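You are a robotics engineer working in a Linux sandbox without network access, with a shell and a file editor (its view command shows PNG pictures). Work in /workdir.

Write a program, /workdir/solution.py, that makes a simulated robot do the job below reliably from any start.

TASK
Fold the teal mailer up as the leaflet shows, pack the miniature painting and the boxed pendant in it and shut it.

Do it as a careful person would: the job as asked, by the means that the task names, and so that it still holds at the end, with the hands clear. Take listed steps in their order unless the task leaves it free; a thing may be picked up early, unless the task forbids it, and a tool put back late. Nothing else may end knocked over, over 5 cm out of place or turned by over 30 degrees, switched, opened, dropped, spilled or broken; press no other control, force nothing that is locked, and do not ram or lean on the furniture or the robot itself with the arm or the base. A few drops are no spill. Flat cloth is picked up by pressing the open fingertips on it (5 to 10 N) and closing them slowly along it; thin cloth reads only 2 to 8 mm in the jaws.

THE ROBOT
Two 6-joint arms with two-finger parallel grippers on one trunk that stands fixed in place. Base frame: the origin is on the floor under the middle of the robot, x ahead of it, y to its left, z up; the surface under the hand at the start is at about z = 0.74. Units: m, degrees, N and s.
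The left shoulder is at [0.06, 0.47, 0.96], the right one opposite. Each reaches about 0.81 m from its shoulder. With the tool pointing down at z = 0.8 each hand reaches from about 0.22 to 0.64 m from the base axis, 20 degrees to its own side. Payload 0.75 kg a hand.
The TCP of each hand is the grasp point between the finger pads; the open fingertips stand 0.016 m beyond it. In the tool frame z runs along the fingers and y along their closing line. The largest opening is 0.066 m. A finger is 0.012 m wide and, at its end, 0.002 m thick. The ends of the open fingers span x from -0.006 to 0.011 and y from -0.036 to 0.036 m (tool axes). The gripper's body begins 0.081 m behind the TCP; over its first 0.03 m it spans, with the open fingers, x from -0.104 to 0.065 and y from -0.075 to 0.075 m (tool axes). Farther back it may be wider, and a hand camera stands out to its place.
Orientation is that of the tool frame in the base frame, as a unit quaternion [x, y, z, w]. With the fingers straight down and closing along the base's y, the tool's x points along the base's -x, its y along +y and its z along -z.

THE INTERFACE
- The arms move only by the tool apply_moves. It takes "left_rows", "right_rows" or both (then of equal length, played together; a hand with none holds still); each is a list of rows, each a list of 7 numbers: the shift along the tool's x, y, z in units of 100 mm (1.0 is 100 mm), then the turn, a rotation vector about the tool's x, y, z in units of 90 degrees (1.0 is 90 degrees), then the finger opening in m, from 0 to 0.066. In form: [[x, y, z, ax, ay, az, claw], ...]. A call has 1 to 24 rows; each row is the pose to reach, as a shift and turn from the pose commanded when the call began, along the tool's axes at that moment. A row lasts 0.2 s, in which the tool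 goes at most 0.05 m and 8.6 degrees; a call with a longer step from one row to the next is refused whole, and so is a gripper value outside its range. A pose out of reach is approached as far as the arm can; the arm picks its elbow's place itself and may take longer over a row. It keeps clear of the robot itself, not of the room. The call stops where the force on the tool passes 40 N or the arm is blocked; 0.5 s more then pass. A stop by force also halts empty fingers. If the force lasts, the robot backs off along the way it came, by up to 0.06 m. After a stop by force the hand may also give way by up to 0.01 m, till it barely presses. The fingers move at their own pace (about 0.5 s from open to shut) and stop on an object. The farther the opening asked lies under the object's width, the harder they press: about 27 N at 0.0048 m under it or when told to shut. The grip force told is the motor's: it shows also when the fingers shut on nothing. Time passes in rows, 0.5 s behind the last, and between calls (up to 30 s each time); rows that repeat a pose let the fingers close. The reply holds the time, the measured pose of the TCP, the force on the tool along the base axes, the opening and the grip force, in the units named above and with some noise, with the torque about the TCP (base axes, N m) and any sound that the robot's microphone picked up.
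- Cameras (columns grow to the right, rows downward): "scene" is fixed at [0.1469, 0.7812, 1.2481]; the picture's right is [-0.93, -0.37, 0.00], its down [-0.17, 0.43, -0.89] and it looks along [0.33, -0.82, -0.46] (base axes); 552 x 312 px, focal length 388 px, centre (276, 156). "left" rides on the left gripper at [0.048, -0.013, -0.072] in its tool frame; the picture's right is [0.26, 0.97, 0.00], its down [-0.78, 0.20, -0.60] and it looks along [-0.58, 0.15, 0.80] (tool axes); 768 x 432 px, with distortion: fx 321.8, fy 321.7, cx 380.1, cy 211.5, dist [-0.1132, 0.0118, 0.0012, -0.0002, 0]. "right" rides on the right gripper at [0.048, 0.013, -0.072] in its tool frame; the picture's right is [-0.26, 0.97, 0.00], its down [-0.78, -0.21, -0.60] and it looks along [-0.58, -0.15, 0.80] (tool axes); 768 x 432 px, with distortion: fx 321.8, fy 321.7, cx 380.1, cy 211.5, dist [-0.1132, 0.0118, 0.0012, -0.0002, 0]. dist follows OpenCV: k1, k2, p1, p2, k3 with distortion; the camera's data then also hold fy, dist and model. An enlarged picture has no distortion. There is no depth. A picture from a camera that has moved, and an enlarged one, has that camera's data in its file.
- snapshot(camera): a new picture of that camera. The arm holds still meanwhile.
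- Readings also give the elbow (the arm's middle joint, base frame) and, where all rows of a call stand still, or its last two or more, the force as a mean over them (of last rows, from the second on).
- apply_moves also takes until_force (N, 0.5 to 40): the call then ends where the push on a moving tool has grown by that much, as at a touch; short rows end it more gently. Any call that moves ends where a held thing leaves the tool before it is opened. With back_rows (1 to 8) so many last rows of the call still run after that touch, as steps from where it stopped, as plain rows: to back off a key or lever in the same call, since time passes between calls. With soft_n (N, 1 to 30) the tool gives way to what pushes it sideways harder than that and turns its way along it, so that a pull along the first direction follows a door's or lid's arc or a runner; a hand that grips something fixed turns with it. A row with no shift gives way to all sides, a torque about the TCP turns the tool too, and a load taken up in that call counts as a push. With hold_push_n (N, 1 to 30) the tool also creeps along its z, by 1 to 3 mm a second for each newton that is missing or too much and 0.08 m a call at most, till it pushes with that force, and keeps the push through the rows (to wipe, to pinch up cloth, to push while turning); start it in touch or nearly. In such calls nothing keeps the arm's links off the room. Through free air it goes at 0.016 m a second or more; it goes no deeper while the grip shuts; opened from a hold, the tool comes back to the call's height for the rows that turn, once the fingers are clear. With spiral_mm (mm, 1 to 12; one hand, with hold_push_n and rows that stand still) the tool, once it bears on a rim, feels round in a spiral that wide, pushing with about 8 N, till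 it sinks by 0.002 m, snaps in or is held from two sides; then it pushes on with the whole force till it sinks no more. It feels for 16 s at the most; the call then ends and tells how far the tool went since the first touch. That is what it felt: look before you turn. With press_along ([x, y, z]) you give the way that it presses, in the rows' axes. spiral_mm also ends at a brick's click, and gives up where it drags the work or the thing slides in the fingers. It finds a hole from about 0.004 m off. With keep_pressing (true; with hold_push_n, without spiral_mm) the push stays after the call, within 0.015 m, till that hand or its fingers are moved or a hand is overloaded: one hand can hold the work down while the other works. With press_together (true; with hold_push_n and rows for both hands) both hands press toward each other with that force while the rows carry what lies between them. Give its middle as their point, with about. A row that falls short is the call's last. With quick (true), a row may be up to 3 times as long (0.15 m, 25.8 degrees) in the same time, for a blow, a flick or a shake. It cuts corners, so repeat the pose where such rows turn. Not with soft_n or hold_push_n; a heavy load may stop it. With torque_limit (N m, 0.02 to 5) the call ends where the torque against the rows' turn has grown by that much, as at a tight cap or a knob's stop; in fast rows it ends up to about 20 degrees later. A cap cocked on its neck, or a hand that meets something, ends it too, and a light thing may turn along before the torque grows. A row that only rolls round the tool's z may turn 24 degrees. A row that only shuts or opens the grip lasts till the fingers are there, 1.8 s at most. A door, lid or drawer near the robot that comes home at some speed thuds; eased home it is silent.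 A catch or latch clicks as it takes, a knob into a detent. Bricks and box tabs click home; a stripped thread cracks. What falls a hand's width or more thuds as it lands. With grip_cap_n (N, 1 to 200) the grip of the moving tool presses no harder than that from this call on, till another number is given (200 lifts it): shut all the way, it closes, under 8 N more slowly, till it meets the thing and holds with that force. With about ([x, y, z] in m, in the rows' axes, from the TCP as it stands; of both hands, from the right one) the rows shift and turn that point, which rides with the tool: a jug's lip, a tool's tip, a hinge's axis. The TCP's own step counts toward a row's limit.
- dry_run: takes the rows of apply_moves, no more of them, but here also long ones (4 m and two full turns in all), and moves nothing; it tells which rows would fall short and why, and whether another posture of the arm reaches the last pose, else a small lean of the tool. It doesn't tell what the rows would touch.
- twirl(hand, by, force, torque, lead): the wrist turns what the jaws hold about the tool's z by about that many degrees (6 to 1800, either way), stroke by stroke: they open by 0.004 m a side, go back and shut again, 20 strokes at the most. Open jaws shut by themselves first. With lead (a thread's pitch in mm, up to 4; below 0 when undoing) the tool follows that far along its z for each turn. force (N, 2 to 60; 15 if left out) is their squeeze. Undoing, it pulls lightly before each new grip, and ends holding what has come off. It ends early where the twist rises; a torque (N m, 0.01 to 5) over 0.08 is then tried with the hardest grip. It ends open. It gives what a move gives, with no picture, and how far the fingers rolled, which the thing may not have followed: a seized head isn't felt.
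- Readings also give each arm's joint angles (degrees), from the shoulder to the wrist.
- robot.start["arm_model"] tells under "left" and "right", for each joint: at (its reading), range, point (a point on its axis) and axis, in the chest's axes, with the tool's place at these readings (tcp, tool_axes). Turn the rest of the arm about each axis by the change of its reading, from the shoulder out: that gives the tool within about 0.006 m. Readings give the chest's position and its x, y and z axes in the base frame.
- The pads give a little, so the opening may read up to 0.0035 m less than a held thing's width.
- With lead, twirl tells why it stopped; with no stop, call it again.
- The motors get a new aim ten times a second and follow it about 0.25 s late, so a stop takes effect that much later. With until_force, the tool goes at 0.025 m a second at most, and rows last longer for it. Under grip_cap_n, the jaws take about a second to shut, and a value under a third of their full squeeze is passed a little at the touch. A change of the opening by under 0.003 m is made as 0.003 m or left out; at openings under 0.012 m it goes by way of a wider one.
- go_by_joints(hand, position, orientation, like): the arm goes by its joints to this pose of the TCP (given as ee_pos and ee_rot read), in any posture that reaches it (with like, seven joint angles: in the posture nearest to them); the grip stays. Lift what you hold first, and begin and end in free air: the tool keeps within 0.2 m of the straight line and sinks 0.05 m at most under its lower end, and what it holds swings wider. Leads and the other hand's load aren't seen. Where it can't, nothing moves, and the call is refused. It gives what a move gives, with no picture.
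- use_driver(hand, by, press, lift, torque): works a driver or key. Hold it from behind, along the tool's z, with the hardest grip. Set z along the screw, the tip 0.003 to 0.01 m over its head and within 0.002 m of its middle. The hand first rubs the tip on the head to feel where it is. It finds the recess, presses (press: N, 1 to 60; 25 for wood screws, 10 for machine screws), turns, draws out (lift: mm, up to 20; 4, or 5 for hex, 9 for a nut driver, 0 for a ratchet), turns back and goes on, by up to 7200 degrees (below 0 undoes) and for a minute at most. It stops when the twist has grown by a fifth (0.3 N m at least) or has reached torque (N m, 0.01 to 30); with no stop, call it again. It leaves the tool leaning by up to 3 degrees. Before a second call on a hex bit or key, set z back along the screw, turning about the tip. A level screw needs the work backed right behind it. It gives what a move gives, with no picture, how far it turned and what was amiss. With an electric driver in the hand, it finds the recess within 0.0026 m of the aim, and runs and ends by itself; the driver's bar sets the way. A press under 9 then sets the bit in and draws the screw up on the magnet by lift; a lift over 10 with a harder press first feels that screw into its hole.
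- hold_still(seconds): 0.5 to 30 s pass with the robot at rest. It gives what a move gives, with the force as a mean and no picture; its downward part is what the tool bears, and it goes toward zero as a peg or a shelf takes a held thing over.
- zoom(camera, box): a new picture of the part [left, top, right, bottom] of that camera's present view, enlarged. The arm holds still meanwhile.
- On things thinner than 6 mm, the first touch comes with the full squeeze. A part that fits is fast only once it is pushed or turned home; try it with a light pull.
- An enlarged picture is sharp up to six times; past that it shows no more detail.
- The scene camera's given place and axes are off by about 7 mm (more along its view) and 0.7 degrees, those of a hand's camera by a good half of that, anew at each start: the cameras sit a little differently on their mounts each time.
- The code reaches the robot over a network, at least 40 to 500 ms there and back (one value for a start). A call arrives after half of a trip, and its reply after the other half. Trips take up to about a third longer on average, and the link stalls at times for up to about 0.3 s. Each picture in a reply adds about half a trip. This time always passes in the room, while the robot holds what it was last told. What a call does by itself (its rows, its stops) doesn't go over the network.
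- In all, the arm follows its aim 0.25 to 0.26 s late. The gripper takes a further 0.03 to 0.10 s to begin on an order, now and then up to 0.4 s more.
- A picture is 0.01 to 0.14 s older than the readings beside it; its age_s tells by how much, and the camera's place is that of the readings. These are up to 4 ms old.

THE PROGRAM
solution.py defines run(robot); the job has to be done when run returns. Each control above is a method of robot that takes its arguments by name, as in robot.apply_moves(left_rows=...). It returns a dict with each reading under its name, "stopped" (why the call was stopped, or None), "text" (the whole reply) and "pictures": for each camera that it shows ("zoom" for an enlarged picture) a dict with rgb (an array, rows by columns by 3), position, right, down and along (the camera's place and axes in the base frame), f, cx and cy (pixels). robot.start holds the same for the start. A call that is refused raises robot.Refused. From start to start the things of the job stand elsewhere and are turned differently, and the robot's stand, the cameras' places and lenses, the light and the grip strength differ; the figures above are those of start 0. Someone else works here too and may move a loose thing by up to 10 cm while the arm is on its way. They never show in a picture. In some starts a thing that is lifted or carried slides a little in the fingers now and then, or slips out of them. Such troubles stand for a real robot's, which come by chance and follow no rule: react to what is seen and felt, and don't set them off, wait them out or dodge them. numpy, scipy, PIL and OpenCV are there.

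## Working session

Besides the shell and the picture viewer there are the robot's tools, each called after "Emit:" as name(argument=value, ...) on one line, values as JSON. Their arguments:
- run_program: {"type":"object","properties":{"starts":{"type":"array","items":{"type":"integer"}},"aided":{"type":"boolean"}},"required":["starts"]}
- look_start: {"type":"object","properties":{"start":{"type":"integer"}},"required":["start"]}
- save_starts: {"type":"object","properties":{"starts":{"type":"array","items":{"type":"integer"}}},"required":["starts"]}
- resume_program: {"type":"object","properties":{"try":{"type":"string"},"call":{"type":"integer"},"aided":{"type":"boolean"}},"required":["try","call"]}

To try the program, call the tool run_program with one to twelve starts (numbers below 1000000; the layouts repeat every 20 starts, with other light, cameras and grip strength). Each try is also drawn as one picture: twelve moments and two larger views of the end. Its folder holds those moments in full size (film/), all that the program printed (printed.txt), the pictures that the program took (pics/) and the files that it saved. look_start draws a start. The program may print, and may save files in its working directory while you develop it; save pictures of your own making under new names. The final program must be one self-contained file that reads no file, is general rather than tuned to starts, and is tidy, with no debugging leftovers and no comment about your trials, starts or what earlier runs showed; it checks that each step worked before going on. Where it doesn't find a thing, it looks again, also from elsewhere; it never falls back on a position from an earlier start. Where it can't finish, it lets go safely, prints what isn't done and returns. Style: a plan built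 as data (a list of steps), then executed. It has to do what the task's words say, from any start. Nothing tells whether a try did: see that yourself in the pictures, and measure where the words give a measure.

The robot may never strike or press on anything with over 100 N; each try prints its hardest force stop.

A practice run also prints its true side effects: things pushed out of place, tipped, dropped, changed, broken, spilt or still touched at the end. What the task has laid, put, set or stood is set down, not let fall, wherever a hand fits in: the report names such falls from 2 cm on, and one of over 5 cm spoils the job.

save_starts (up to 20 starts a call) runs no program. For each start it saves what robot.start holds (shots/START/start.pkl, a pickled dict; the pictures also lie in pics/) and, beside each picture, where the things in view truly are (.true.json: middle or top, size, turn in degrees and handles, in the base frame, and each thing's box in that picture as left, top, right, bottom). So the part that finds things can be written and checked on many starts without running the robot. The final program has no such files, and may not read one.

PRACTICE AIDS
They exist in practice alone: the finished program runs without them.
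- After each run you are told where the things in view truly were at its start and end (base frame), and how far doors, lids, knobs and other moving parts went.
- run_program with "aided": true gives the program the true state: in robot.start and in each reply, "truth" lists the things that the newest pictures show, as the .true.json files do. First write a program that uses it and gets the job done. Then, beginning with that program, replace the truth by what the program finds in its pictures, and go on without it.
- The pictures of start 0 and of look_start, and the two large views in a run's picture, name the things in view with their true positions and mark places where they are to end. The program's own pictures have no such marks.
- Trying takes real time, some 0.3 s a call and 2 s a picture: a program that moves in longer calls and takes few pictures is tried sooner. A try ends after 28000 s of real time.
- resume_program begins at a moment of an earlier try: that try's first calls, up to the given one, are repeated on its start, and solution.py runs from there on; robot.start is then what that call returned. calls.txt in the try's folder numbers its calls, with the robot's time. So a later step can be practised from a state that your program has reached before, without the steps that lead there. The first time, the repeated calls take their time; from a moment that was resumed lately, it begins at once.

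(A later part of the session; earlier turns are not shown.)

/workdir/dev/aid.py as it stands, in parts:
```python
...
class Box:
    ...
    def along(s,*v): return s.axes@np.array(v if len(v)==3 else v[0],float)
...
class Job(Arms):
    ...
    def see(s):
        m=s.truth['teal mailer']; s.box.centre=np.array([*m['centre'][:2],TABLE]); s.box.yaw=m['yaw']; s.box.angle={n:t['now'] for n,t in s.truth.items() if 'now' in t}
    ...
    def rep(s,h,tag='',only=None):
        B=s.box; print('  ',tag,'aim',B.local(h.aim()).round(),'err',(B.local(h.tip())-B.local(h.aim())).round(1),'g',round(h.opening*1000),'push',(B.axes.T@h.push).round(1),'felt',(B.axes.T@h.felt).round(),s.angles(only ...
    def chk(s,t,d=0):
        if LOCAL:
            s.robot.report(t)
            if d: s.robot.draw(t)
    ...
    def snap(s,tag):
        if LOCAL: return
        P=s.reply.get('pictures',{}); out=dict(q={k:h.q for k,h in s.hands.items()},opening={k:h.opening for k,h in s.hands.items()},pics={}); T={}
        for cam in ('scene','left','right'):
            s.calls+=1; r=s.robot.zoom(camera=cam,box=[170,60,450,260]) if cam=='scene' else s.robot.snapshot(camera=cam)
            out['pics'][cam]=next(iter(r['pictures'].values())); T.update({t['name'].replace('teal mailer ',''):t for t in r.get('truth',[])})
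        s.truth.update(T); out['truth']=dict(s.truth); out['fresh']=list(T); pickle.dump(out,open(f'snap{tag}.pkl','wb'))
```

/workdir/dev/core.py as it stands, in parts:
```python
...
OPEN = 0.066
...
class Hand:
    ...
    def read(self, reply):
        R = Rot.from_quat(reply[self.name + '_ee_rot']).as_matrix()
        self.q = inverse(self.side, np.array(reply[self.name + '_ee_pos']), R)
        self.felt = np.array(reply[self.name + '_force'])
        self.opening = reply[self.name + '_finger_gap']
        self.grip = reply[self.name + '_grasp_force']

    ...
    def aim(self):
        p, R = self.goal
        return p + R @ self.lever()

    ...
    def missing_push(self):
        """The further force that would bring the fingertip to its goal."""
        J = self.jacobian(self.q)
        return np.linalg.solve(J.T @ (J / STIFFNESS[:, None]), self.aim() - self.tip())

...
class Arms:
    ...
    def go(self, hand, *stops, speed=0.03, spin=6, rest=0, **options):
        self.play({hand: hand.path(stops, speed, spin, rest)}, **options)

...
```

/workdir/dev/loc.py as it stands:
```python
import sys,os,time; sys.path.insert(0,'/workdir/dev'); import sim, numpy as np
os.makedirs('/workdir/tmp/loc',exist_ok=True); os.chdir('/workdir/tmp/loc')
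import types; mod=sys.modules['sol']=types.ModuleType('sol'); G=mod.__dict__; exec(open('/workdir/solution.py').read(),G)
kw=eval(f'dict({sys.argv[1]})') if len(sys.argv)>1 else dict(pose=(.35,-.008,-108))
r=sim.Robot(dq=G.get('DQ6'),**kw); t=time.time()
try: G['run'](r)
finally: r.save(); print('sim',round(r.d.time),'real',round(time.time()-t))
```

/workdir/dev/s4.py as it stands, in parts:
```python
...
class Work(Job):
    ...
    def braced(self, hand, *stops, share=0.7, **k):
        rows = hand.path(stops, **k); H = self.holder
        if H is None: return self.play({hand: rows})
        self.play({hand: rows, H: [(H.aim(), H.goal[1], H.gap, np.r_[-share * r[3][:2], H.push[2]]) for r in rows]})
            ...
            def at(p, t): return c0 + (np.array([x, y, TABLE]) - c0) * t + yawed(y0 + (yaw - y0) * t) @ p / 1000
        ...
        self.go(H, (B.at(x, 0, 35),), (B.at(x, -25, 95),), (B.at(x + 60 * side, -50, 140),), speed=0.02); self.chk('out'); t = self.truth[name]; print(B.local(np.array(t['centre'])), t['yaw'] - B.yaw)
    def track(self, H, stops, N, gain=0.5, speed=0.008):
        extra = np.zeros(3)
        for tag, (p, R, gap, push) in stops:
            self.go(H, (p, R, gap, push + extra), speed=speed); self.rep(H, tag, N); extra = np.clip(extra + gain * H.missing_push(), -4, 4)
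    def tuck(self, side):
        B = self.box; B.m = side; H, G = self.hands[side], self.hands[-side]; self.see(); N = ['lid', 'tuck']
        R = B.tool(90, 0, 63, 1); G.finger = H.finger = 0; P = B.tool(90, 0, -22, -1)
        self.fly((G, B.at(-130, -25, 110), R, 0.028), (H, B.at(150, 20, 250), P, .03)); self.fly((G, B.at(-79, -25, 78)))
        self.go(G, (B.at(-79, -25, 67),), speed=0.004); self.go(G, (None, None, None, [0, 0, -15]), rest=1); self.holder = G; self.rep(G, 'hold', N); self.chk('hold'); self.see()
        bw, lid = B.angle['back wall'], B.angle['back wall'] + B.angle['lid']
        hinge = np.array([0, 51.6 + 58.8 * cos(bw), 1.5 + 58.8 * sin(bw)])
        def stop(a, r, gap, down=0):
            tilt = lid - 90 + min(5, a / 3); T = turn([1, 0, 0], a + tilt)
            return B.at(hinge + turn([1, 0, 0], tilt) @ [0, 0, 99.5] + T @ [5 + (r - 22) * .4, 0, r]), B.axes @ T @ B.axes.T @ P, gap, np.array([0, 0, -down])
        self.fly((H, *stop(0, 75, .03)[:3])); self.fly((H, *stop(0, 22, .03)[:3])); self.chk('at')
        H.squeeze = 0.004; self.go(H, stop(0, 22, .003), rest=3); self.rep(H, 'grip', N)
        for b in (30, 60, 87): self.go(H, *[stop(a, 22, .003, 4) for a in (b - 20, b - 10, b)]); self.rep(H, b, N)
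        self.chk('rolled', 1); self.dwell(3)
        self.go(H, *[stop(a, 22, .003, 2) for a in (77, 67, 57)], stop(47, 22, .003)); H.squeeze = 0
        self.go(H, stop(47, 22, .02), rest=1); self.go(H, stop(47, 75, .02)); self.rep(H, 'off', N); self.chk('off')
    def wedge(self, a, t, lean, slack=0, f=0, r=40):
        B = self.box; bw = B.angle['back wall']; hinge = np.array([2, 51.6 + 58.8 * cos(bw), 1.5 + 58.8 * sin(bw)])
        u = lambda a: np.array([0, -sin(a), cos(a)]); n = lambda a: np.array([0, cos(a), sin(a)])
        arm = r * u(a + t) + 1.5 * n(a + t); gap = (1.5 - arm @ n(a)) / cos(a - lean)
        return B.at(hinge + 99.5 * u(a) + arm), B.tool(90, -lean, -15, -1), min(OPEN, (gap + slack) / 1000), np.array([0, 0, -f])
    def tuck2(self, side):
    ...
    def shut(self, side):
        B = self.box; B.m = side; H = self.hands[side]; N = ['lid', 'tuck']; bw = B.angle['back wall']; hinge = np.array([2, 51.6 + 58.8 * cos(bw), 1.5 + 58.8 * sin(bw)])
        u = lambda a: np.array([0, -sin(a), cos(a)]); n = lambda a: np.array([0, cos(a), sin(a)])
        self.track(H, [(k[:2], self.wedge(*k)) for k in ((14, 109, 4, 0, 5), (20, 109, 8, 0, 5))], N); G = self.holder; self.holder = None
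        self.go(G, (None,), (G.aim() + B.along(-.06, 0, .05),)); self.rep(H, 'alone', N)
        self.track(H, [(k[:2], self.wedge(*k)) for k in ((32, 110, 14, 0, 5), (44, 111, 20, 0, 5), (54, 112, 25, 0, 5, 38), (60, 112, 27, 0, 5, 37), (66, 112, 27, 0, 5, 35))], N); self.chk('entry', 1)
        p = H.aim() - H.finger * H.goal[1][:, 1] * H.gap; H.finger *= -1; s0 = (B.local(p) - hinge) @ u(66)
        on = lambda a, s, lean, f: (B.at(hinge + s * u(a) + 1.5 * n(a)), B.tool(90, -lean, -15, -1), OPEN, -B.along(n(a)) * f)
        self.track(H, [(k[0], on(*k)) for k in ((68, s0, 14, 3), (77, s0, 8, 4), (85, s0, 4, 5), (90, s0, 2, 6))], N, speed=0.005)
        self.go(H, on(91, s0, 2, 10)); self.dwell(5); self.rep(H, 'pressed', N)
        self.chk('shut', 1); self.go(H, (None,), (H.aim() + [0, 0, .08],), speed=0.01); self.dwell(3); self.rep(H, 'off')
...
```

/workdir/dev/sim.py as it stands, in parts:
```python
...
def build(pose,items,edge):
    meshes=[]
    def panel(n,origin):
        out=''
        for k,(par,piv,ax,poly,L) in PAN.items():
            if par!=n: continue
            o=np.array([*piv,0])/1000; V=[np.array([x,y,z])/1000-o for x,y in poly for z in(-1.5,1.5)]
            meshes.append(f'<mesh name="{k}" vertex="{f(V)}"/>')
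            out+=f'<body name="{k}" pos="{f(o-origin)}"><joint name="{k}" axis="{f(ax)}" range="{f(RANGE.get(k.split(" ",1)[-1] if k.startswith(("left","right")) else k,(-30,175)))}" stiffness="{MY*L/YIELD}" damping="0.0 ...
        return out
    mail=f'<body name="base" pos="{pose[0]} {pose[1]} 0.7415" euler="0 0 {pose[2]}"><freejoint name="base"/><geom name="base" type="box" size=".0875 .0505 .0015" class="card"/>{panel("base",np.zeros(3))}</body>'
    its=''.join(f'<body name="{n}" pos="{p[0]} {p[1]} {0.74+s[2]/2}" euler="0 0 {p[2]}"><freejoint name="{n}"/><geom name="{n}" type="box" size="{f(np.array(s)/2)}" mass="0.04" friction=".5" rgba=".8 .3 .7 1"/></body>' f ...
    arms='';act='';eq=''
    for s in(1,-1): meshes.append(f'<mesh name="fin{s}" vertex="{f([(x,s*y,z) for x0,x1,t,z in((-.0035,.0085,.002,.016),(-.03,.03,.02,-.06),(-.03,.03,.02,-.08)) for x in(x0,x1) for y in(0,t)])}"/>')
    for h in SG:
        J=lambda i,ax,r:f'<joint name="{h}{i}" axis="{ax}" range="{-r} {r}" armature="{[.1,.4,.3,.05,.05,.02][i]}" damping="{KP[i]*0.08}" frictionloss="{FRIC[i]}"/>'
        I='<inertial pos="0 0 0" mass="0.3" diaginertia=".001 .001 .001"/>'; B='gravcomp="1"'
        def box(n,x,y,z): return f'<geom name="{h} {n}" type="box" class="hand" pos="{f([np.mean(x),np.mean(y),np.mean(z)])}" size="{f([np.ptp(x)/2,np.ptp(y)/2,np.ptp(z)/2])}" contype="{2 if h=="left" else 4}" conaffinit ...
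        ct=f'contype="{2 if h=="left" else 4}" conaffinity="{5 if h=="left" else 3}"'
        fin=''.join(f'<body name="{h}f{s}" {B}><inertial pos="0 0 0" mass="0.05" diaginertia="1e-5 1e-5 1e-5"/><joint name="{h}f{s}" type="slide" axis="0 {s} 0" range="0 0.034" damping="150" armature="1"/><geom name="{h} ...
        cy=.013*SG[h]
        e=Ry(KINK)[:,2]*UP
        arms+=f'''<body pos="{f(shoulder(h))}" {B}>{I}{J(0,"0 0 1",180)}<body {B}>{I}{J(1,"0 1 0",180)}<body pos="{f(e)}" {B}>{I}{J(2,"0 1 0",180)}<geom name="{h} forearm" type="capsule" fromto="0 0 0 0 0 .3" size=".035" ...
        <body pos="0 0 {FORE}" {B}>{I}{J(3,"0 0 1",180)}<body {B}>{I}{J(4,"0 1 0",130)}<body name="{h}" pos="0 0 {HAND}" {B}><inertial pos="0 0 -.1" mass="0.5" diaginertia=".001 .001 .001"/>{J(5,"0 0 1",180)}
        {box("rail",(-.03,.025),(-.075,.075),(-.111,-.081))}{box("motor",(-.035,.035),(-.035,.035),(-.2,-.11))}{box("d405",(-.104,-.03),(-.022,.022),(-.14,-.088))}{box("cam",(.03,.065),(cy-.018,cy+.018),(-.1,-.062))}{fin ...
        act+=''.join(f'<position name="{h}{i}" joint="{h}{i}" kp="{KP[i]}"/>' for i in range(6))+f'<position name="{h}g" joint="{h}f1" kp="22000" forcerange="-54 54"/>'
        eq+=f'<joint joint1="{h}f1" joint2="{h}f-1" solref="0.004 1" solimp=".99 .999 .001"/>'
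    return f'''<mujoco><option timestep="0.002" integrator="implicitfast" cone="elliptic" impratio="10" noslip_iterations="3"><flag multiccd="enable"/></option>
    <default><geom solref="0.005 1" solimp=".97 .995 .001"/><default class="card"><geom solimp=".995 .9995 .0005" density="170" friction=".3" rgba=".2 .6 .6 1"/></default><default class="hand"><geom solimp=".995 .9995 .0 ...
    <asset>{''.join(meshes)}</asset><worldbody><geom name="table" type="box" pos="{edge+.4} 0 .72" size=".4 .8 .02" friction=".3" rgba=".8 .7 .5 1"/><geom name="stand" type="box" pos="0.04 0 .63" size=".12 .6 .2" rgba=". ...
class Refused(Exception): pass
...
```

View /workdir/tmp/s.png

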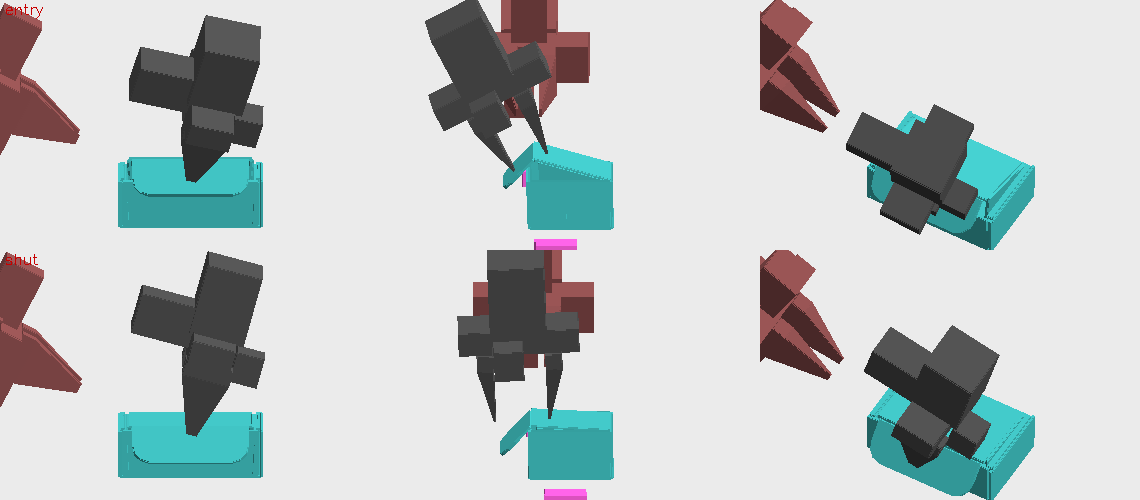

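```bash
cd /workdir; python3 - <<'E'
s=open('dev/s4.py').read()
s=s.replace("""; G = self.holder; self.holder = None
        self.go(G, (None,), (G.aim() + B.along(-.06, 0, .05),)); self.rep(H, 'alone', N)
""","\n")
s=s.replace("""N); self.chk('entry', 1)
""","""N); self.chk('entry', 1); self.snap('entry'); G = self.holder; self.holder = None
        self.go(G, (None,), (G.aim() + B.along(-.06, 0, .05),)); self.rep(H, 'alone', N)
""")
s=s.replace("B.at(-79, -25, 78)","B.at(-81, -25, 78)").replace("B.at(-79, -25, 67)","B.at(-81, -25, 67)")
s=s.replace("def track(self, H, stops, N, gain=0.5, speed=0.008):\n        extra = np.zeros(3)\n","def track(self, H, stops, N, gain=0.5, speed=0.008):\n        extra = np.zeros(3)\n")
s=s.replace("        self.track(H, [(k[:2], self.wedge(*k)) for k in ((14, 109, 4, 0, 5), (20, 109, 8, 0, 5))], N)\n","").replace("for k in ((32, 110, 14, 0, 5),","for k in ((19, 109, 8, 0, 6), (32, 110, 14, 0, 5),")
open('dev/s4.py','w').write(s)
E
cat dev/core.py dev/aid.py dev/s4.py > solution.py
SOFT=.9 FROM=27 TO=29 PRE="B=w.box; G=w.hands[-1]; w.fly((G,B.at(-130,-25,110),B.tool(90,0,63,1),.028),(w.hands[1],B.at(26,-10,215),B.tool(90,-40,-22,-1),.02)); w.fly((G,B.at(-81,-25,78))); w.go(G,(B.at(-81,-25,67),),speed=.004); w.go(G,(None,None,None,[0,0,-15])); w.holder=G" python3 dev/loc.py "pose=(.36,0,-91),angles={'front wall':88,'back wall':88,'ear':90,'outer wall':90,'wall top':90,'inner wall':90,'lid wing':97,'tuck flap':49}" | cut -c1-230
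```

```text
    at touch ['l:left wall top'] near [] 
   (2, 60) aim [  2.  15. 180.] err [ 0.1 -0.3  4.5] g 65 push [ 0.   0.  -1.5] felt [0. 0. 1.] [360.   0.] y-91 t0 llw=97 l=2 rlw=97 tf=53
   (3, 80) aim [  2.   9. 166.] err [ 0.2 -0.7  2.5] g 56 push [-1.   0.6 -5.7] felt [ 1. -0.  4.] [360.   0.] y-91 t0 llw=97 l=7 rlw=97 tf=70
   (5, 98) aim [  2.   5. 152.] err [ 0.2 -1.3  3.3] g 46 push [-1.9  1.2 -7.9] felt [ 3. -2.  7.] [360.   0.] y-91 t0 llw=97 l=9 rlw=97 tf=92
   (8, 108) aim [  2.   3. 143.] err [ 0.2 -0.   2.5] g 40 push [-3.4  2.1 -9. ] felt [ 3. -2.  7.] [360.   0.] y-91 t0 llw=97 l=11 rlw=97 tf=108
== step 28 done, call 11, t 17 [360.   0.] y-91 t0 bw=91 fw=88 lbe=90 lfe=90 liw=88 llw=97 low=90 lwt=93 l=11 rbe=90 rfe=90 riw=90 rlw=97 row=90 rwt=90 tf=108
   (19, 109) aim [  2. -11. 131.] err [-0.  -4.   3.1] g 41 push [ 0.  0. -6.] felt [ 3. -2.  6.] [360.   0.] y-91 t0 llw=97 l=24 rlw=97 tf=105
   (32, 110) aim [  2. -25. 114.] err [-2.4 -7.   0.7] g 42 push [-2.5  1.8 -7.3] felt [ 2. -3.  5.] [360.   0.] y-91 t0 llw=97 l=37 rlw=97 tf=104
   (44, 111) aim [  2. -34.  96.] err [-2.6 -6.9 -0.6] g 43 push [-3.6  3.3 -8.3] felt [ 2. -4.  4.] [362.   1.] y-90 t0 llw=97 l=50 rlw=97 tf=102
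   (54, 112) aim [  2. -38.  82.] err [-3.2 -5.4 -1.6] g 43 push [-3.9  3.9 -8.5] felt [ 1. -3.  5.] [366.   3.] y-87 t0 llw=99 l=59 rlw=97 tf=98
   (60, 112) aim [  2. -39.  74.] err [-4.1 -1.5  5.5] g 44 push [-2.7  4.  -7.3] felt [ 2. -4. 10.] [367.   4.] y-87 t0 llw=99 l=59 rlw=97 tf=100
   (66, 112) aim [  2. -40.  66.] err [-3.2 -4.4  0. ] g 45 push [-2.7  4.  -9. ] felt [ 1. -4.  7.] [370.   5.] y-85 t0 llw=114 l=70 rlw=97 tf=90
    entry touch ['l:left wall top', 'r:tuck flap', 'r:lid', 'l:left lid wing'] near [] 
   alone aim [  2. -40.  66.] err [ 2.3  2.3 -4.6] g 45 push [-2.7  4.  -9. ] felt [-0. -1.  2.] [386.  -0.] y-86 t0 llw=98 l=74 rlw=97 tf=72
   68 aim [ 2. -2. 84.] err [ 0.5  0.  -1.9] g 66 push [ 0.  -1.1 -2.8] felt [0. 1. 3.] [378.   0.] y-87 t0 llw=97 l=73 rlw=97 tf=61
   77 aim [ 2. -5. 75.] err [-0.2  0.1  0.8] g 66 push [ 0.6 -1.3 -2.9] felt [-0.  1.  3.] [376.   1.] y-87 t0 llw=97 l=78 rlw=97 tf=61
   85 aim [ 2. -6. 67.] err [-0.1  0.3  1. ] g 66 push [ 0.4 -0.7 -4.3] felt [0. 0. 5.] [376.   1.] y-87 t0 llw=97 l=85 rlw=97 tf=58
   90 aim [ 2. -6. 62.] err [-1.   1.2  5.6] g 66 push [ 0.1 -0.1 -5.9] felt [ 3. -2. 11.] [376.   2.] y-87 t0 llw=97 l=85 rlw=97 tf=53
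   pressed aim [ 2. -7. 61.] err [-0.9  1.2  6.2] g 66 push [  0.    0.2 -10. ] felt [ 4. -2. 16.] [376.   2.] y-87 t0 llw=97 l=85 rlw=97 tf=50
    shut touch ['r:lid', 'r:tuck flap', 'l:left lid wing', 'l:left wall top'] near [] 
   off aim [  2.  -7. 141.] err [0.6 2.9 5.3] g 66 push [0. 0. 0.] felt [0. 0. 0.] [363.  -0.] y-88 t0 bw=92 fw=88 lbe=90 lfe=90 liw=90 llw=97 low=89 lwt=87 l=47 rbe=90 rfe=90 riw=90 rlw=97 row=89 rwt=87 tf=61
== step 29 done, call 26, t 38 [363.  -0.] y-88 t0 bw=92 fw=88 lbe=90 lfe=90 liw=90 llw=97 low=89 lwt=87 l=47 rbe=90 rfe=90 riw=90 rlw=97 row=89 rwt=87 tf=61
sim 38 real 3
```

```bash
cd /workdir; sed -i 's/size=".4 .8 .02" friction=".3"/size=".4 .8 .02" friction=".4"/' dev/sim.py; python3 - <<'E'
s=open('dev/s4.py').read()
s=s.replace("min(OPEN, (gap + slack) / 1000), np.array([0, 0, -f])","min(OPEN, (gap + slack) / 1000), B.along(0, .55, -1) * f")
s=s.replace("def wedge(self, a, t, lean, slack=0, f=0, r=40)","def wedge(self, a, t, lean, slack=0, f=0, r=44)")
s=s.replace("self.go(H, (p, R, gap, push + extra), speed=speed); self.rep(H, tag, N); extra = np.clip(extra + gain * H.missing_push(), -4, 4)","self.braced(H, (p, R, gap, push + extra), speed=speed, share=.4); self.rep(H, tag, N); extra = np.clip(extra + gain * H.missing_push(), -4, 4)")
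s=s.replace("(54, 112, 25, 0, 5, 38), (60, 112, 27, 0, 5, 37), (66, 112, 27, 0, 5, 35)","(54, 112, 25, 0, 5, 43), (60, 112, 27, 0, 5, 42), (66, 112, 27, 0, 5, 40)")
s=s.replace("self.go(G, (None, None, None, [0, 0, -15]), rest=1); self.holder = G; self.rep(G, 'hold', N); self.chk('hold'); self.see()\n        bw, lid","self.go(G, (None, None, None, [0, 0, -21]), rest=1); self.holder = G; self.rep(G, 'hold', N); self.chk('hold'); self.see()\n        bw, lid")
s=s.replace("""self.snap('entry'); G = self.holder; self.holder = None
        self.go(G, (None,), (G.aim() + B.along(-.06, 0, .05),)); self.rep(H, 'alone', N)
""","""self.snap('entry')
""")
s=s.replace("""        self.track(H, [(k[0], on(*k)) for k in ((68, s0, 14, 3), (77, s0, 8, 4),""","""        self.track(H, [(k[0], on(*k)) for k in ((68, s0, 20, 3),)], N, speed=0.005); G = self.holder; self.holder = None
        self.go(G, (None,), (G.aim() + B.along(-.06, 0, .05),)); self.rep(H, 'alone', N)
        self.track(H, [(k[0], on(*k)) for k in ((77, s0, 8, 4),""")
open('dev/s4.py','w').write(s)
E
cat dev/core.py dev/aid.py dev/s4.py > solution.py
SOFT=.9 FROM=27 TO=29 PRE="B=w.box; G=w.hands[-1]; w.fly((G,B.at(-130,-25,110),B.tool(90,0,63,1),.028),(w.hands[1],B.at(26,-10,215),B.tool(90,-40,-22,-1),.02)); w.fly((G,B.at(-81,-25,78))); w.go(G,(B.at(-81,-25,67),),speed=.004); w.go(G,(None,None,None,[0,0,-21])); w.holder=G" python3 dev/loc.py "pose=(.36,0,-91),angles={'front wall':88,'back wall':88,'ear':90,'outer wall':90,'wall top':90,'inner wall':90,'lid wing':97,'tuck flap':49}" | cut -c1-230
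```

```text
    at touch ['l:left wall top'] near [] 
   (2, 60) aim [  2.  12. 182.] err [1.6 2.6 4.6] g 66 push [ 0.   0.8 -1.5] felt [0. 0. 1.] [360.   0.] y-91 t0 llw=97 l=2 rlw=97 tf=53
   (3, 80) aim [  2.   5. 166.] err [2.5 4.6 3. ] g 60 push [-0.9  2.4 -5.8] felt [ 1. -1.  4.] [360.   0.] y-91 t0 llw=97 l=5 rlw=97 tf=71
   (5, 98) aim [  2.   1. 151.] err [2.5 3.6 3.3] g 50 push [-1.6  2.7 -8. ] felt [ 2. -2.  6.] [360.   0.] y-91 t0 llw=97 l=8 rlw=97 tf=95
   (8, 108) aim [  2.  -1. 141.] err [2.5 3.7 2.2] g 44 push [-2.7  2.9 -9. ] felt [ 2. -2.  7.] [360.   0.] y-91 t0 llw=97 l=11 rlw=97 tf=112
== step 28 done, call 11, t 17 [360.   0.] y-91 t0 bw=91 fw=88 lbe=90 lfe=90 liw=87 llw=97 low=90 lwt=94 l=11 rbe=90 rfe=90 riw=90 rlw=97 row=90 rwt=90 tf=112
   (19, 109) aim [  2. -15. 128.] err [2.5 6.2 5.9] g 45 push [ 0.   3.3 -6. ] felt [ 1. -2.  7.] [360.   0.] y-91 t0 llw=97 l=20 rlw=97 tf=113
   (32, 110) aim [  2. -28. 111.] err [1.9 5.4 3.2] g 46 push [-1.4  2.8 -7.6] felt [ 0. -1.  6.] [360.   0.] y-91 t0 llw=97 l=24 rlw=97 tf=118
   (44, 111) aim [  2. -36.  93.] err [1.4 3.2 2.3] g 48 push [-2.1  2.5 -8.9] felt [ 2. -2.  7.] [360.   0.] y-91 t0 llw=97 l=37 rlw=97 tf=118
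   (54, 112) aim [  2. -39.  77.] err [ 0.  -2.2 -1.9] g 49 push [-3.   2.6 -9. ] felt [ 3. -3.  7.] [360.   0.] y-91 t0 llw=97 l=54 rlw=97 tf=114
   (60, 112) aim [  2. -40.  69.] err [-0.7 -3.4 -1.3] g 50 push [-3.   2.8 -8.3] felt [ 3. -4.  6.] [360.   0.] y-91 t0 llw=97 l=61 rlw=97 tf=112
   (66, 112) aim [  2. -40.  61.] err [-1.7 -4.4 -0.8] g 51 push [-3.2  3.4 -8.1] felt [ 3. -4.  6.] [360.   0.] y-91 t0 llw=98 l=68 rlw=97 tf=109
    entry touch ['l:left wall top', 'r:tuck flap', 'r:lid', 'l:left lid wing'] near [] 
   68 aim [ 2.  4. 82.] err [0.6 6.1 0.3] g 66 push [ 0.  -1.1 -2.8] felt [-3.  4.  3.] [360.  -0.] y-91 t0 llw=98 l=66 rlw=97 tf=101
   alone aim [ 2.  4. 82.] err [ 0.7  3.9 -0.2] g 66 push [ 0.  -1.1 -2.8] felt [-0.  2.  4.] [360.  -0.] y-91 t2 llw=98 l=66 rlw=97 tf=100
   77 aim [ 2.  1. 74.] err [0.3 3.4 3.9] g 66 push [-0.  -0.9 -3.9] felt [1. 1. 6.] [357.  -0.] y-90 t0 llw=97 l=70 rlw=97 tf=100
   85 aim [ 2. -1. 66.] err [ 0.3  2.  -0.6] g 66 push [-0.6 -0.4 -6.6] felt [-1.  2.  4.] [357.  -0.] y-90 t0 llw=97 l=85 rlw=97 tf=93
   90 aim [ 2. -1. 62.] err [ 0.8  1.3 -0.4] g 66 push [ 0.3 -0.8 -6.8] felt [-0.  1.  6.] [356.  -1.] y-91 t0 llw=97 l=91 rlw=97 tf=89
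   pressed aim [ 2. -1. 61.] err [0.9 1.4 0.5] g 66 push [ -0.    0.2 -10. ] felt [ 2. -1. 10.] [356.  -1.] y-91 t0 llw=97 l=91 rlw=97 tf=89
    shut touch ['r:lid', 'r:tuck flap', 'l:left lid wing', 'l:left wall top', 'r:front wall'] near [] 
   off aim [  2.  -1. 141.] err [0.1 2.  5.5] g 66 push [0. 0. 0.] felt [0. 0. 0.] [354.   0.] y-91 t0 bw=92 fw=83 lbe=91 lfe=90 liw=90 llw=97 low=89 lwt=87 l=62 rbe=90 rfe=90 riw=90 rlw=97 row=90 rwt=87 tf=100
== step 29 done, call 26, t 39 [354.   0.] y-91 t0 bw=92 fw=83 lbe=91 lfe=90 liw=90 llw=97 low=89 lwt=87 l=62 rbe=90 rfe=90 riw=90 rlw=97 row=90 rwt=87 tf=100
sim 39 real 3
```

```bash
cd /workdir; sed -i 's/B.along(0, .55, -1) \* f/B.along(0, .4, -1) * f/' dev/s4.py; cat dev/core.py dev/aid.py dev/s4.py > solution.py; SOFT=.9 FROM=22 TO=23 python3 dev/loc.py "pose=(.36,0,-91),angles={'front wall':88,'back wall':88,'ear':90,'outer wall':90,'wall top':90,'inner wall':90}" | tail -3 | cut -c1-200; sed -n '/H.finger \*= -1; R = T(0)/,/def wing(/p' dev/s4.py | cut -c1-180
```

```text
    out touch ['l:base'] near ['left rail|right lid wing 8', 'left cam|lid 11'] 
== step 23 done, call 24, t 41 [360.  -0.] y-91 t0 bw=92 fw=88 lbe=90 lfe=90 liw=90 low=90 lwt=87 rbe=90 rfe=90 riw=90 rlw=104 row=90 rwt=87
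sim 41 real 2
        H.finger *= -1; R = T(0)
        for k in range(6):
            self.go(H, (B.at(90, Y, 11 - min(k, 2)), R, 0.0), rest=3); self.rep(H, 'squeezed', N)
            if H.opening < .012: break
            self.go(H, (None, None, H.opening + .004), rest=1); self.rep(H, 'eased', N)
        else: raise Trouble('jam')
        p = H.tip()
        for f in (16, 24): self.go(H, (p - [0, 0, .002], None, None, [0, 0, -f]), rest=2); self.rep(H, f, N)
        H.gap = .01
        H.finger = 0; self.go(H, (None, None, 0.02, [0, 0, -3]), (None, None, .04), rest=1); self.rep(H, 'opened', N)
    def seat(self, side):
        B = self.box; B.m = side; H = self.hands[side]; N = [HAND_OF[side] + w for w in (' outer', ' wall top', ' inner')] + ['t wall', 'k wall']
        self.chk('pre'); self.go(H, (B.at(88, -8, 45),), (B.at(90, -25, 80),), speed=0.015); self.see(); self.chk('up')
        self.fly((H, B.at(90, -20, 80), B.tool(90, -22, 0, 1), 0.0)); self.fly((H, B.at(83, -5, 76))); self.snap('preseat')
        self.go(H, (B.at(83, -4, 64),), speed=0.004); self.rep(H, 'on', N)
        for f in (10, 16, 22): self.go(H, (None, None, None, [0, 0, -f]), rest=1); self.rep(H, f, N)
        self.go(H, (None,), (H.aim() + B.along(0.02, -.02, .05),)); self.chk('seated')
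    def wing(self, side):
```

Emit:
resume_program(try="038_start6", call=208, aided=true)

```text
start 6: the program ran to its end; ended at 688 s after 205 calls; force stops 0; side effects: none; picture: runs/042_start6/film.png
truly, at the start (base frame, m): teal mailer middle [0.35, -0.008, 0.741], turned -108.0 degrees; miniature painting middle [0.365, 0.304, 0.748], turned -84.0 degrees; teal mailer inside top [0.354, -0.009, 0.743], turned -108.0 degrees; boxed pendant middle [0.338, -0.267, 0.749], turned -91.0 degrees; teal mailer right wall top middle [0.303, -0.152, 0.741], turned to -0.0 degrees (shut 90.0, open 0.0); teal mailer right outer wall middle [0.314, -0.12, 0.741], turned to -0.0 degrees (shut 90.0, open 0.0); teal mailer right inner wall middle [0.293, -0.182, 0.741], turned to -0.0 degrees (shut 90.0, open 0.0); teal mailer right back ear middle [0.392, -0.135, 0.741], turned to 0.0 degrees (shut 90.0, open 0.0); teal mailer right front ear middle [0.241, -0.085, 0.741], turned to -0.0 degrees (shut 90.0, open 0.0); teal mailer right lid wing middle [0.472, -0.152, 0.741], turned to 0.0 degrees (shut 90.0, open 0.0); teal mailer back wall middle [0.428, -0.034, 0.741], turned to -0.0 degrees (shut 90.0, open 0.0); teal mailer left front ear middle [0.308, 0.119, 0.741], turned to -0.0 degrees (shut 90.0, open 0.0); teal mailer front wall middle [0.274, 0.017, 0.741], turned to 0.0 degrees (shut 90.0, open 0.0); teal mailer left wall top middle [0.398, 0.135, 0.741], turned to -0.0 degrees (shut 90.0, open 0.0); teal mailer left inner wall middle [0.408, 0.165, 0.741], turned to -0.0 degrees (shut 90.0, open 0.0); teal mailer left outer wall middle [0.387, 0.104, 0.741], turned to -0.0 degrees (shut 90.0, open 0.0)
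truly, at the end (base frame, m): teal mailer middle [0.316, 0.007, 0.741], turned -101.0 degrees; boxed pendant middle [0.32, -0.021, 0.752], turned -103.0 degrees; teal mailer tuck flap middle [0.333, 0.004, 0.907], turned to 67.7 degrees (shut 90.0, open 0.0); teal mailer left lid wing middle [0.358, 0.084, 0.848], turned to 72.6 degrees (shut 90.0, open 0.0); teal mailer lid middle [0.362, -0.002, 0.85], turned to 5.5 degrees (shut 90.0, open 0.0); teal mailer right lid wing middle [0.326, -0.079, 0.848], turned to 73.1 degrees (shut 90.0, open 0.0); teal mailer left wall top middle [0.333, 0.091, 0.8], turned to 94.9 degrees (shut 90.0, open 0.0); teal mailer left outer wall middle [0.333, 0.094, 0.771], turned to 89.6 degrees (shut 90.0, open 0.0); teal mailer right wall top middle [0.3, -0.076, 0.8], turned to 92.5 degrees (shut 90.0, open 0.0); teal mailer back wall middle [0.367, -0.003, 0.771], turned to 90.1 degrees (shut 90.0, open 0.0); teal mailer right inner wall middle [0.301, -0.073, 0.772], turned to 86.8 degrees (shut 90.0, open 0.0); teal mailer right back ear middle [0.329, -0.082, 0.77], turned to 89.4 degrees (shut 90.0, open 0.0); teal mailer right outer wall middle [0.3, -0.08, 0.771], turned to 89.5 degrees (shut 90.0, open 0.0); teal mailer front wall middle [0.266, 0.017, 0.771], turned to 89.6 degrees (shut 90.0, open 0.0); teal mailer right front ear middle [0.272, -0.071, 0.77], turned to 89.4 degrees (shut 90.0, open 0.0)
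truly, parts that move: teal mailer right wall top turns from 90 (shut) to 0 (open) degrees: -0 at the start, -0 to 98.3 on the way, 92.5 at the end; teal mailer right outer wall turns from 90 (shut) to 0 (open) degrees: -0 at the start, -0 to 90.4 on the way, 89.5 at the end; teal mailer right inner wall turns from 90 (shut) to 0 (open) degrees: -0 at the start, -0.1 to 110.1 on the way, 86.8 at the end; teal mailer right back ear turns from 90 (shut) to 0 (open) degrees: 0 at the start, 0 to 90.4 on the way, 89.4 at the end; teal mailer right front ear turns from 90 (shut) to 0 (open) degrees: -0 at the start, -0 to 90.2 on the way, 89.4 at the end; teal mailer right lid wing turns from 90 (shut) to 0 (open) degrees: 0 at the start, 0 to 172 on the way, 73.1 at the end; teal mailer back wall turns from 90 (shut) to 0 (open) degrees: -0 at the start, -0 to 91.3 on the way, 90.1 at the end; teal mailer left front ear turns from 90 (shut) to 0 (open) degrees: -0 at the start, -0 to 89.5 on the way, 89.4 at the end
[0.8 1.4 0.8] g 49 push [ 0.2  1.3 -5.2] felt [-11.   8.   2.] [360. -15.] y-92 t0 llw=76 l=8 rlw=73 tf=97
   (8, 108) aim [  2.  -2. 141.] err [ 0.8  2.7 -0.2] g 44 push [-0.   1.3 -5.6] felt [-8.  6.  2.] [360. -15.] y-92 t0 llw=76 l=10 rlw=73 tf=112
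== step 28 done, call 392, t 659 [361. -15.] y-92 t0 bw=91 fw=90 lbe=90 lfe=89 liw=84 llw=76 low=90 lwt=95 l=10 rbe=89 rfe=89 riw=87 rlw=73 row=90 rwt=92 tf=112
   (19, 109) aim [  2. -16. 128.] err [ 3.1  6.5 -0.3] g 44 push [ 0.   2.4 -6. ] felt [-11.   6.   1.] [361. -15.] y-92 t0 llw=76 l=12 rlw=73 tf=119
   (32, 110) aim [  2. -29. 111.] err [ 3.6 15.3  7.3] g 44 push [ 0.3  0.9 -4.6] felt [-8.  8.  5.] [361. -15.] y-92 t0 llw=78 l=16 rlw=73 tf=124
   (44, 111) aim [  2. -37.  93.] err [ 4.7 22.9 15. ] g 49 push [ 0.7 -1.2 -6.6] felt [-5. 10. 10.] [360. -15.] y-93 t0 llw=77 l=16 rlw=73 tf=110
   (54, 112) aim [  2. -40.  77.] err [ 9.6 24.6  2.5] g 49 push [-0.1 -2.  -9. ] felt [-2. 11. 12.] [350. -16.] y-99 t0 llw=77 l=17 rlw=73 tf=72
   (60, 112) aim [  2. -41.  69.] err [10.1 26.1  3.7] g 51 push [ 1.9 -1.9 -7.5] felt [-4. 11. 14.] [347. -16.] y-100 t0 llw=77 l=17 rlw=73 tf=82
   (66, 112) aim [  2. -42.  61.] err [10.1 26.9  8.9] g 51 push [ 4.  -1.9 -6.3] felt [-0.  7. 16.] [347. -16.] y-100 t0 llw=77 l=17 rlw=73 tf=85
   68 aim [ 2.  2. 82.] err [12.3 25.5  4. ] g 66 push [ 0.  -1.1 -2.8] felt [5. 5. 4.] [347. -16.] y-100 t0 llw=77 l=17 rlw=73 tf=85
   alone aim [ 2.  2. 82.] err [-2.2  2.4  3.2] g 66 push [ 0.  -1.1 -2.8] felt [ 3. -1.  2.] [319.   6.] y-101 t0 llw=72 l=11 rlw=73 tf=93
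   77 aim [ 2. -0. 74.] err [-1.2  5.5  5.1] g 66 push [ 0.  -0.9 -3.9] felt [ 7. -3.  8.] [319.   6.] y-101 t0 llw=72 l=4 rlw=73 tf=95
   85 aim [ 2. -2. 67.] err [-0.9  9.3 11.7] g 66 push [ 0.9 -1.5 -6. ] felt [11. -5. 17.] [319.   6.] y-101 t1 llw=72 l=2 rlw=73 tf=95
   90 aim [ 2. -2. 62.] err [-0.8 11.6 16.4] g 66 push [ -0.   -1.4 -10. ] felt [12. -4. 25.] [319.   7.] y-101 t2 llw=72 l=2 rlw=73 tf=95
   pressed aim [ 2. -2. 61.] err [-0.9 15.5 16.9] g 66 push [ -0.    0.2 -10. ] felt [ 6. -0. 25.] [319.   7.] y-101 t5 llw=72 l=6 rlw=73 tf=95
   off aim [  2.  -2. 141.] err [0.4 4.3 3.6] g 66 push [0. 0. 0.] felt [-2.  0. -5.] [316.   7.] y-101 t0 bw=90 fw=90 lbe=89 lfe=89 liw=84 llw=73 low=90 lwt=95 l=6 rbe=89 rfe=89 riw=87 rlw=73 row=90 rwt=92 tf=68
== step 29 done, call 413, t 688 [316.   7.] y-101 t0 bw=90 fw=90 lbe=89 lfe=89 liw=84 llw=73 low=90 lwt=95 l=6 rbe=89 rfe=89 riw=87 rlw=73 row=90 rwt=92 tf=68
```

```bash
cd /workdir; sed -n '/152 aim/,/step 28/p' runs/042_start6/printed.txt | grep -v "times; it has" | grep -v "^   \(0\|15\|35\|55\|75\|95\|115\) aim" | cut -c1-190; python3 - <<'E'
import pickle
L=pickle.load(open('/workdir/runs/042_start6/log.pkl','rb')); last=None
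for r in L:
    T={t['name'].replace('teal mailer ',''):t for t in r.get('truth',[])}
    v=[T.get(n,{}).get('now') for n in('right lid wing','left lid wing')]
    if v!=last and (v[0] or 0)>60: print(round(r['clock'],1),v,end=' | ')
    last=v
E
```

```text
   152 aim [56. -4. 17.] err [ 4.9  4.4 -0.8] g 35 push [ 0.9  0.  -0.5] felt [ 7. -3.  5.] [364.  -6.] y-90 t0 bw=88 fw=89 lwt=94 riw=53 row=89 rwt=98
   squeezed aim [90. -4. 11.] err [-0.1  2.7  5.1] g 8 push [0. 0. 0.] felt [-8.  3.  0.] [366.  -6.] y-93 t0 bw=88 fw=89 lwt=94 riw=110 row=90 rwt=70
   16 aim [90. -1. 14.] err [ 1.2 -0.6  1.9] g 8 push [  0.   0. -16.] felt [ 2. -2.  8.] [365.  -7.] y-92 t0 bw=88 fw=89 lwt=94 riw=109 row=90 rwt=71
   24 aim [90. -1. 14.] err [ 1.2 -0.6  1.7] g 8 push [  0.   0. -24.] felt [ 3. -3. 14.] [365.  -7.] y-93 t0 bw=88 fw=89 lwt=94 riw=108 row=90 rwt=72
   opened aim [90. -1. 14.] err [ 3.9  2.6 -0.1] g 41 push [0. 0. 0.] felt [-3.  0. -6.] [364. -13.] y-92 t0 bw=88 fw=89 lwt=94 riw=101 row=90 rwt=78
== step 21 done, call 265, t 467 [364. -13.] y-92 t0 bw=88 fw=89 lbe=89 lfe=89 liw=86 low=90 lwt=94 rbe=90 rfe=90 riw=101 row=90 rwt=78
   on aim [83. -4. 64.] err [0.2 1.  1.4] g 0 push [0. 0. 0.] felt [-2.  1.  3.] [364. -13.] y-92 t0 bw=88 fw=89 lwt=94 riw=101 row=90 rwt=78
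NOTE ['heard: click']
   10 aim [83. -4. 64.] err [ 0.6  0.4 -1.9] g 0 push [  0.   0. -10.] felt [-0. -0. 12.] [364. -14.] y-92 t0 bw=89 fw=89 lwt=94 riw=91 row=90 rwt=88
   16 aim [83. -4. 64.] err [ 0.8  0.4 -2.3] g 0 push [  0.   0. -16.] felt [ 1. -0. 16.] [364. -14.] y-92 t0 bw=89 fw=89 lwt=94 riw=88 row=90 rwt=91
   22 aim [83. -4. 64.] err [ 0.9  0.4 -2.7] g 0 push [  0.   0. -22.] felt [ 2. -1. 22.] [364. -14.] y-92 t1 bw=89 fw=89 lwt=94 riw=86 row=90 rwt=93
== step 22 done, call 279, t 482 [364. -16.] y-92 t0 bw=89 fw=89 lbe=89 lfe=89 liw=86 low=90 lwt=94 rbe=89 rfe=89 riw=86 row=90 rwt=94
   hold aim [-9.  0.  3.] err [1.4 2.1 0.1] g 50 push [  0.   0. -24.] felt [-2. -2. 25.] [364. -16.] y-92 t0 
   135 aim [ 47.  24. 112.] err [-2.  -1.7  0.3] g 34 push [-2.1  0.   0. ] felt [ 5. -6.  3.] [364. -16.] y-92 t0 l=-2 rlw=138
   pinched aim [ 24.  32. 112.] err [-0.3 -0.   0.8] g 23 push [0. 0. 0.] felt [ 4. -6.  4.] [364. -16.] y-92 t0 l=-2 rlw=157
   pinched aim [ 26.  48. 112.] err [-2.1 -2.9  0.9] g 9 push [0. 0. 0.] felt [ 5. -8.  5.] [364. -16.] y-92 t0 rlw=172
   85 aim [ 83.  10. 112.] err [-1.2 -3.7  1. ] g 66 push [0. 0. 0.] felt [-4.  4. -5.] [364. -16.] y-92 t0 l=-2 rlw=78
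   off aim [130.  -0. 125.] err [2.2 0.  1. ] g 66 push [0. 0. 0.] felt [-2.  6. -7.] [364. -16.] y-92 t0 rlw=73
== step 23 done, call 304, t 516 [364. -16.] y-92 t0 bw=89 fw=90 lbe=89 lfe=89 liw=86 low=90 lwt=93 rbe=89 rfe=89 riw=86 rlw=73 row=90 rwt=93
   hold aim [-9. -0.  3.] err [2.  1.4 0.7] g 51 push [  0.   0. -24.] felt [-10.  -5.  25.] [364. -15.] y-92 t0 rlw=73
   135 aim [ 47.  24. 112.] err [-1.1 -1.4 -1.2] g 34 push [-2.1 -0.   0. ] felt [ 7. -6.  4.] [365. -15.] y-92 t0 llw=137 l=-2 rlw=73
   pinched aim [ 24.  33. 112.] err [ 1.8  0.8 -0.5] g 24 push [0. 0. 0.] felt [ 5. -7.  4.] [365. -15.] y-92 t0 llw=156 l=-2 rlw=73
   pinched aim [ 26.  48. 112.] err [-1.3 -1.4 -0.6] g 9 push [0. 0. 0.] felt [ 4. -8.  4.] [365. -15.] y-92 t0 llw=172 rlw=73
   85 aim [ 83.  11. 112.] err [-1.6 -2.7 -1.7] g 66 push [0. 0. 0.] felt [-5.  5. -6.] [365. -14.] y-92 t0 llw=78 l=-2 rlw=73
   off aim [130.   0. 125.] err [ 1.2  2.3 -2.1] g 66 push [0. 0. 0.] felt [-4.  7. -6.] [365. -14.] y-92 t0 llw=76 rlw=73
== step 24 done, call 332, t 569 [365. -15.] y-92 t0 bw=89 fw=90 lbe=89 lfe=89 liw=87 llw=76 low=90 lwt=92 rbe=89 rfe=89 riw=87 rlw=73 row=90 rwt=93
   grip aim [-319.  -11.    6.] err [-0.3  0.8  0.2] g 47 push [0. 0. 0.] felt [-1. -0.  5.] [365. -15.] y-92 t0 
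   down aim [-31.   3.   9.] err [-0.4  0.6  1.5] g 47 push [0. 0. 0.] felt [-9. -4.  3.] [365. -15.] y-92 t0 
[-34.084    1.8116  11.    ] -1.0
== step 25 done, call 350, t 602 [363. -11.] y-94 t0 bw=89 fw=90 lbe=89 lfe=89 liw=87 llw=76 low=90 lwt=92 rbe=89 rfe=89 riw=87 rlw=73 row=90 rwt=93
   grip aim [256.  -7.   6.] err [ 2.   0.6 -1.4] g 51 push [0. 0. 0.] felt [ 2. -3.  5.] [363. -11.] y-94 t0 
   down aim [31.  3.  9.] err [-1.3  2.   1.2] g 51 push [0. 0. 0.] felt [ 4. -3.  3.] [363. -12.] y-93 t0 
[32.5011  8.2873 12.    ] 0.0
== step 26 done, call 366, t 622 [361. -17.] y-92 t0 bw=89 fw=90 lbe=89 lfe=89 liw=87 llw=76 low=90 lwt=92 rbe=89 rfe=89 riw=87 rlw=73 row=90 rwt=92
   hold aim [-81. -25.  67.] err [ 2.1 -2.1 -1.7] g 28 push [  0.   0. -21.] felt [ 0. -3. 20.] [360. -15.] y-92 t1 llw=76 rlw=73
   grip aim [  5.  56. 182.] err [-0.5 -1.1 -1.4] g 2 push [0. 0. 0.] felt [ 4. -3.  3.] [360. -15.] y-92 t1 llw=76 rlw=73
   30 aim [  5.  35. 178.] err [-1.2 -1.8 -0. ] g 2 push [ 0.  0. -4.] felt [-6.  2.  3.] [360. -15.] y-92 t1 llw=76 l=6 rlw=73 tf=26
   60 aim [  5.  27. 170.] err [-0.9  1.   0. ] g 2 push [ 0.  0. -4.] felt [ 1. -1.  8.] [360. -15.] y-92 t0 llw=76 l=3 rlw=73 tf=59
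   87 aim [  5.  25. 160.] err [-1.1  2.5 -0.1] g 2 push [ 0.  0. -4.] felt [ 6. -3.  7.] [360. -15.] y-92 t0 llw=76 l=2 rlw=73 tf=88
   off aim [ 26. -11. 208.] err [-1.1  0.5 -0.2] g 20 push [0. 0. 0.] felt [-7.  3. -3.] [360. -15.] y-92 t0 llw=76 rlw=73 tf=49
== step 27 done, call 383, t 649 [360. -15.] y-92 t0 bw=90 fw=90 lbe=89 lfe=89 liw=84 llw=76 low=90 lwt=95 rbe=89 rfe=89 riw=87 rlw=73 row=90 rwt=92 tf=49
   (2, 60) aim [  2.  10. 182.] err [0.7 1.9 1.6] g 66 push [ 0.   0.6 -1.5] felt [-12.  10.   2.] [360. -15.] y-92 t0 llw=76 l=3 rlw=73 tf=58
   (3, 80) aim [  2.   3. 167.] err [ 0.9  2.2 -0.7] g 59 push [-0.1  1.4 -4.6] felt [-7.  5.  1.] [360. -15.] y-92 t0 llw=76 l=5 rlw=73 tf=80
   (5, 98) aim [  2.   0. 151.] err [0.8 1.4 0.8] g 49 push [ 0.2  1.3 -5.2] felt [-11.   8.   2.] [360. -15.] y-92 t0 llw=76 l=8 rlw=73 tf=97
   (8, 108) aim [  2.  -2. 141.] err [ 0.8  2.7 -0.2] g 44 push [-0.   1.3 -5.6] felt [-8.  6.  2.] [360. -15.] y-92 t0 llw=76 l=10 rlw=73 tf=112
== step 28 done, call 392, t 659 [361. -15.] y-92 t0 bw=91 fw=90 lbe=90 lfe=89 liw=84 llw=76 low=90 lwt=95 l=10 rbe=89 rfe=89 riw=87 rlw=73 row=90 rwt=92 tf=112
501.8 [72.5, None] | 502.8 [100.7, None] | 503.8 [119.6, None] | 504.8 [138.5, None] | 506.2 [156.8, None] | 508.1 [172.0, None] | 509.1 [157.2, None] | 511.4 [77.8, None] | 512.5 [72.9, None] | 515.5 [72.9, 0.1] | 530.8 [72.9, None] | 569.3 [72.9, 76.1] | 585.3 [72.9, None] | 590.2 [72.9, 76.1] | 601.8 [72.9, 76.1] | 616.7 [72.9, None] | 622.1 [72.9, 76.1] | 631.2 [73.0, 76.1] | 662.3 [73.0, 77.6] | 664.0 [73.0, 77.4] | 665.0 [73.0, 76.8] | 666.6 [73.1, 76.8] | 667.8 [73.1, 76.9] | 669.6 [73.1, 77.4] | 671.9 [73.1, 72.4] | 672.9 [73.1, 72.5] | 684.1 [73.1, 72.6] | 
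```

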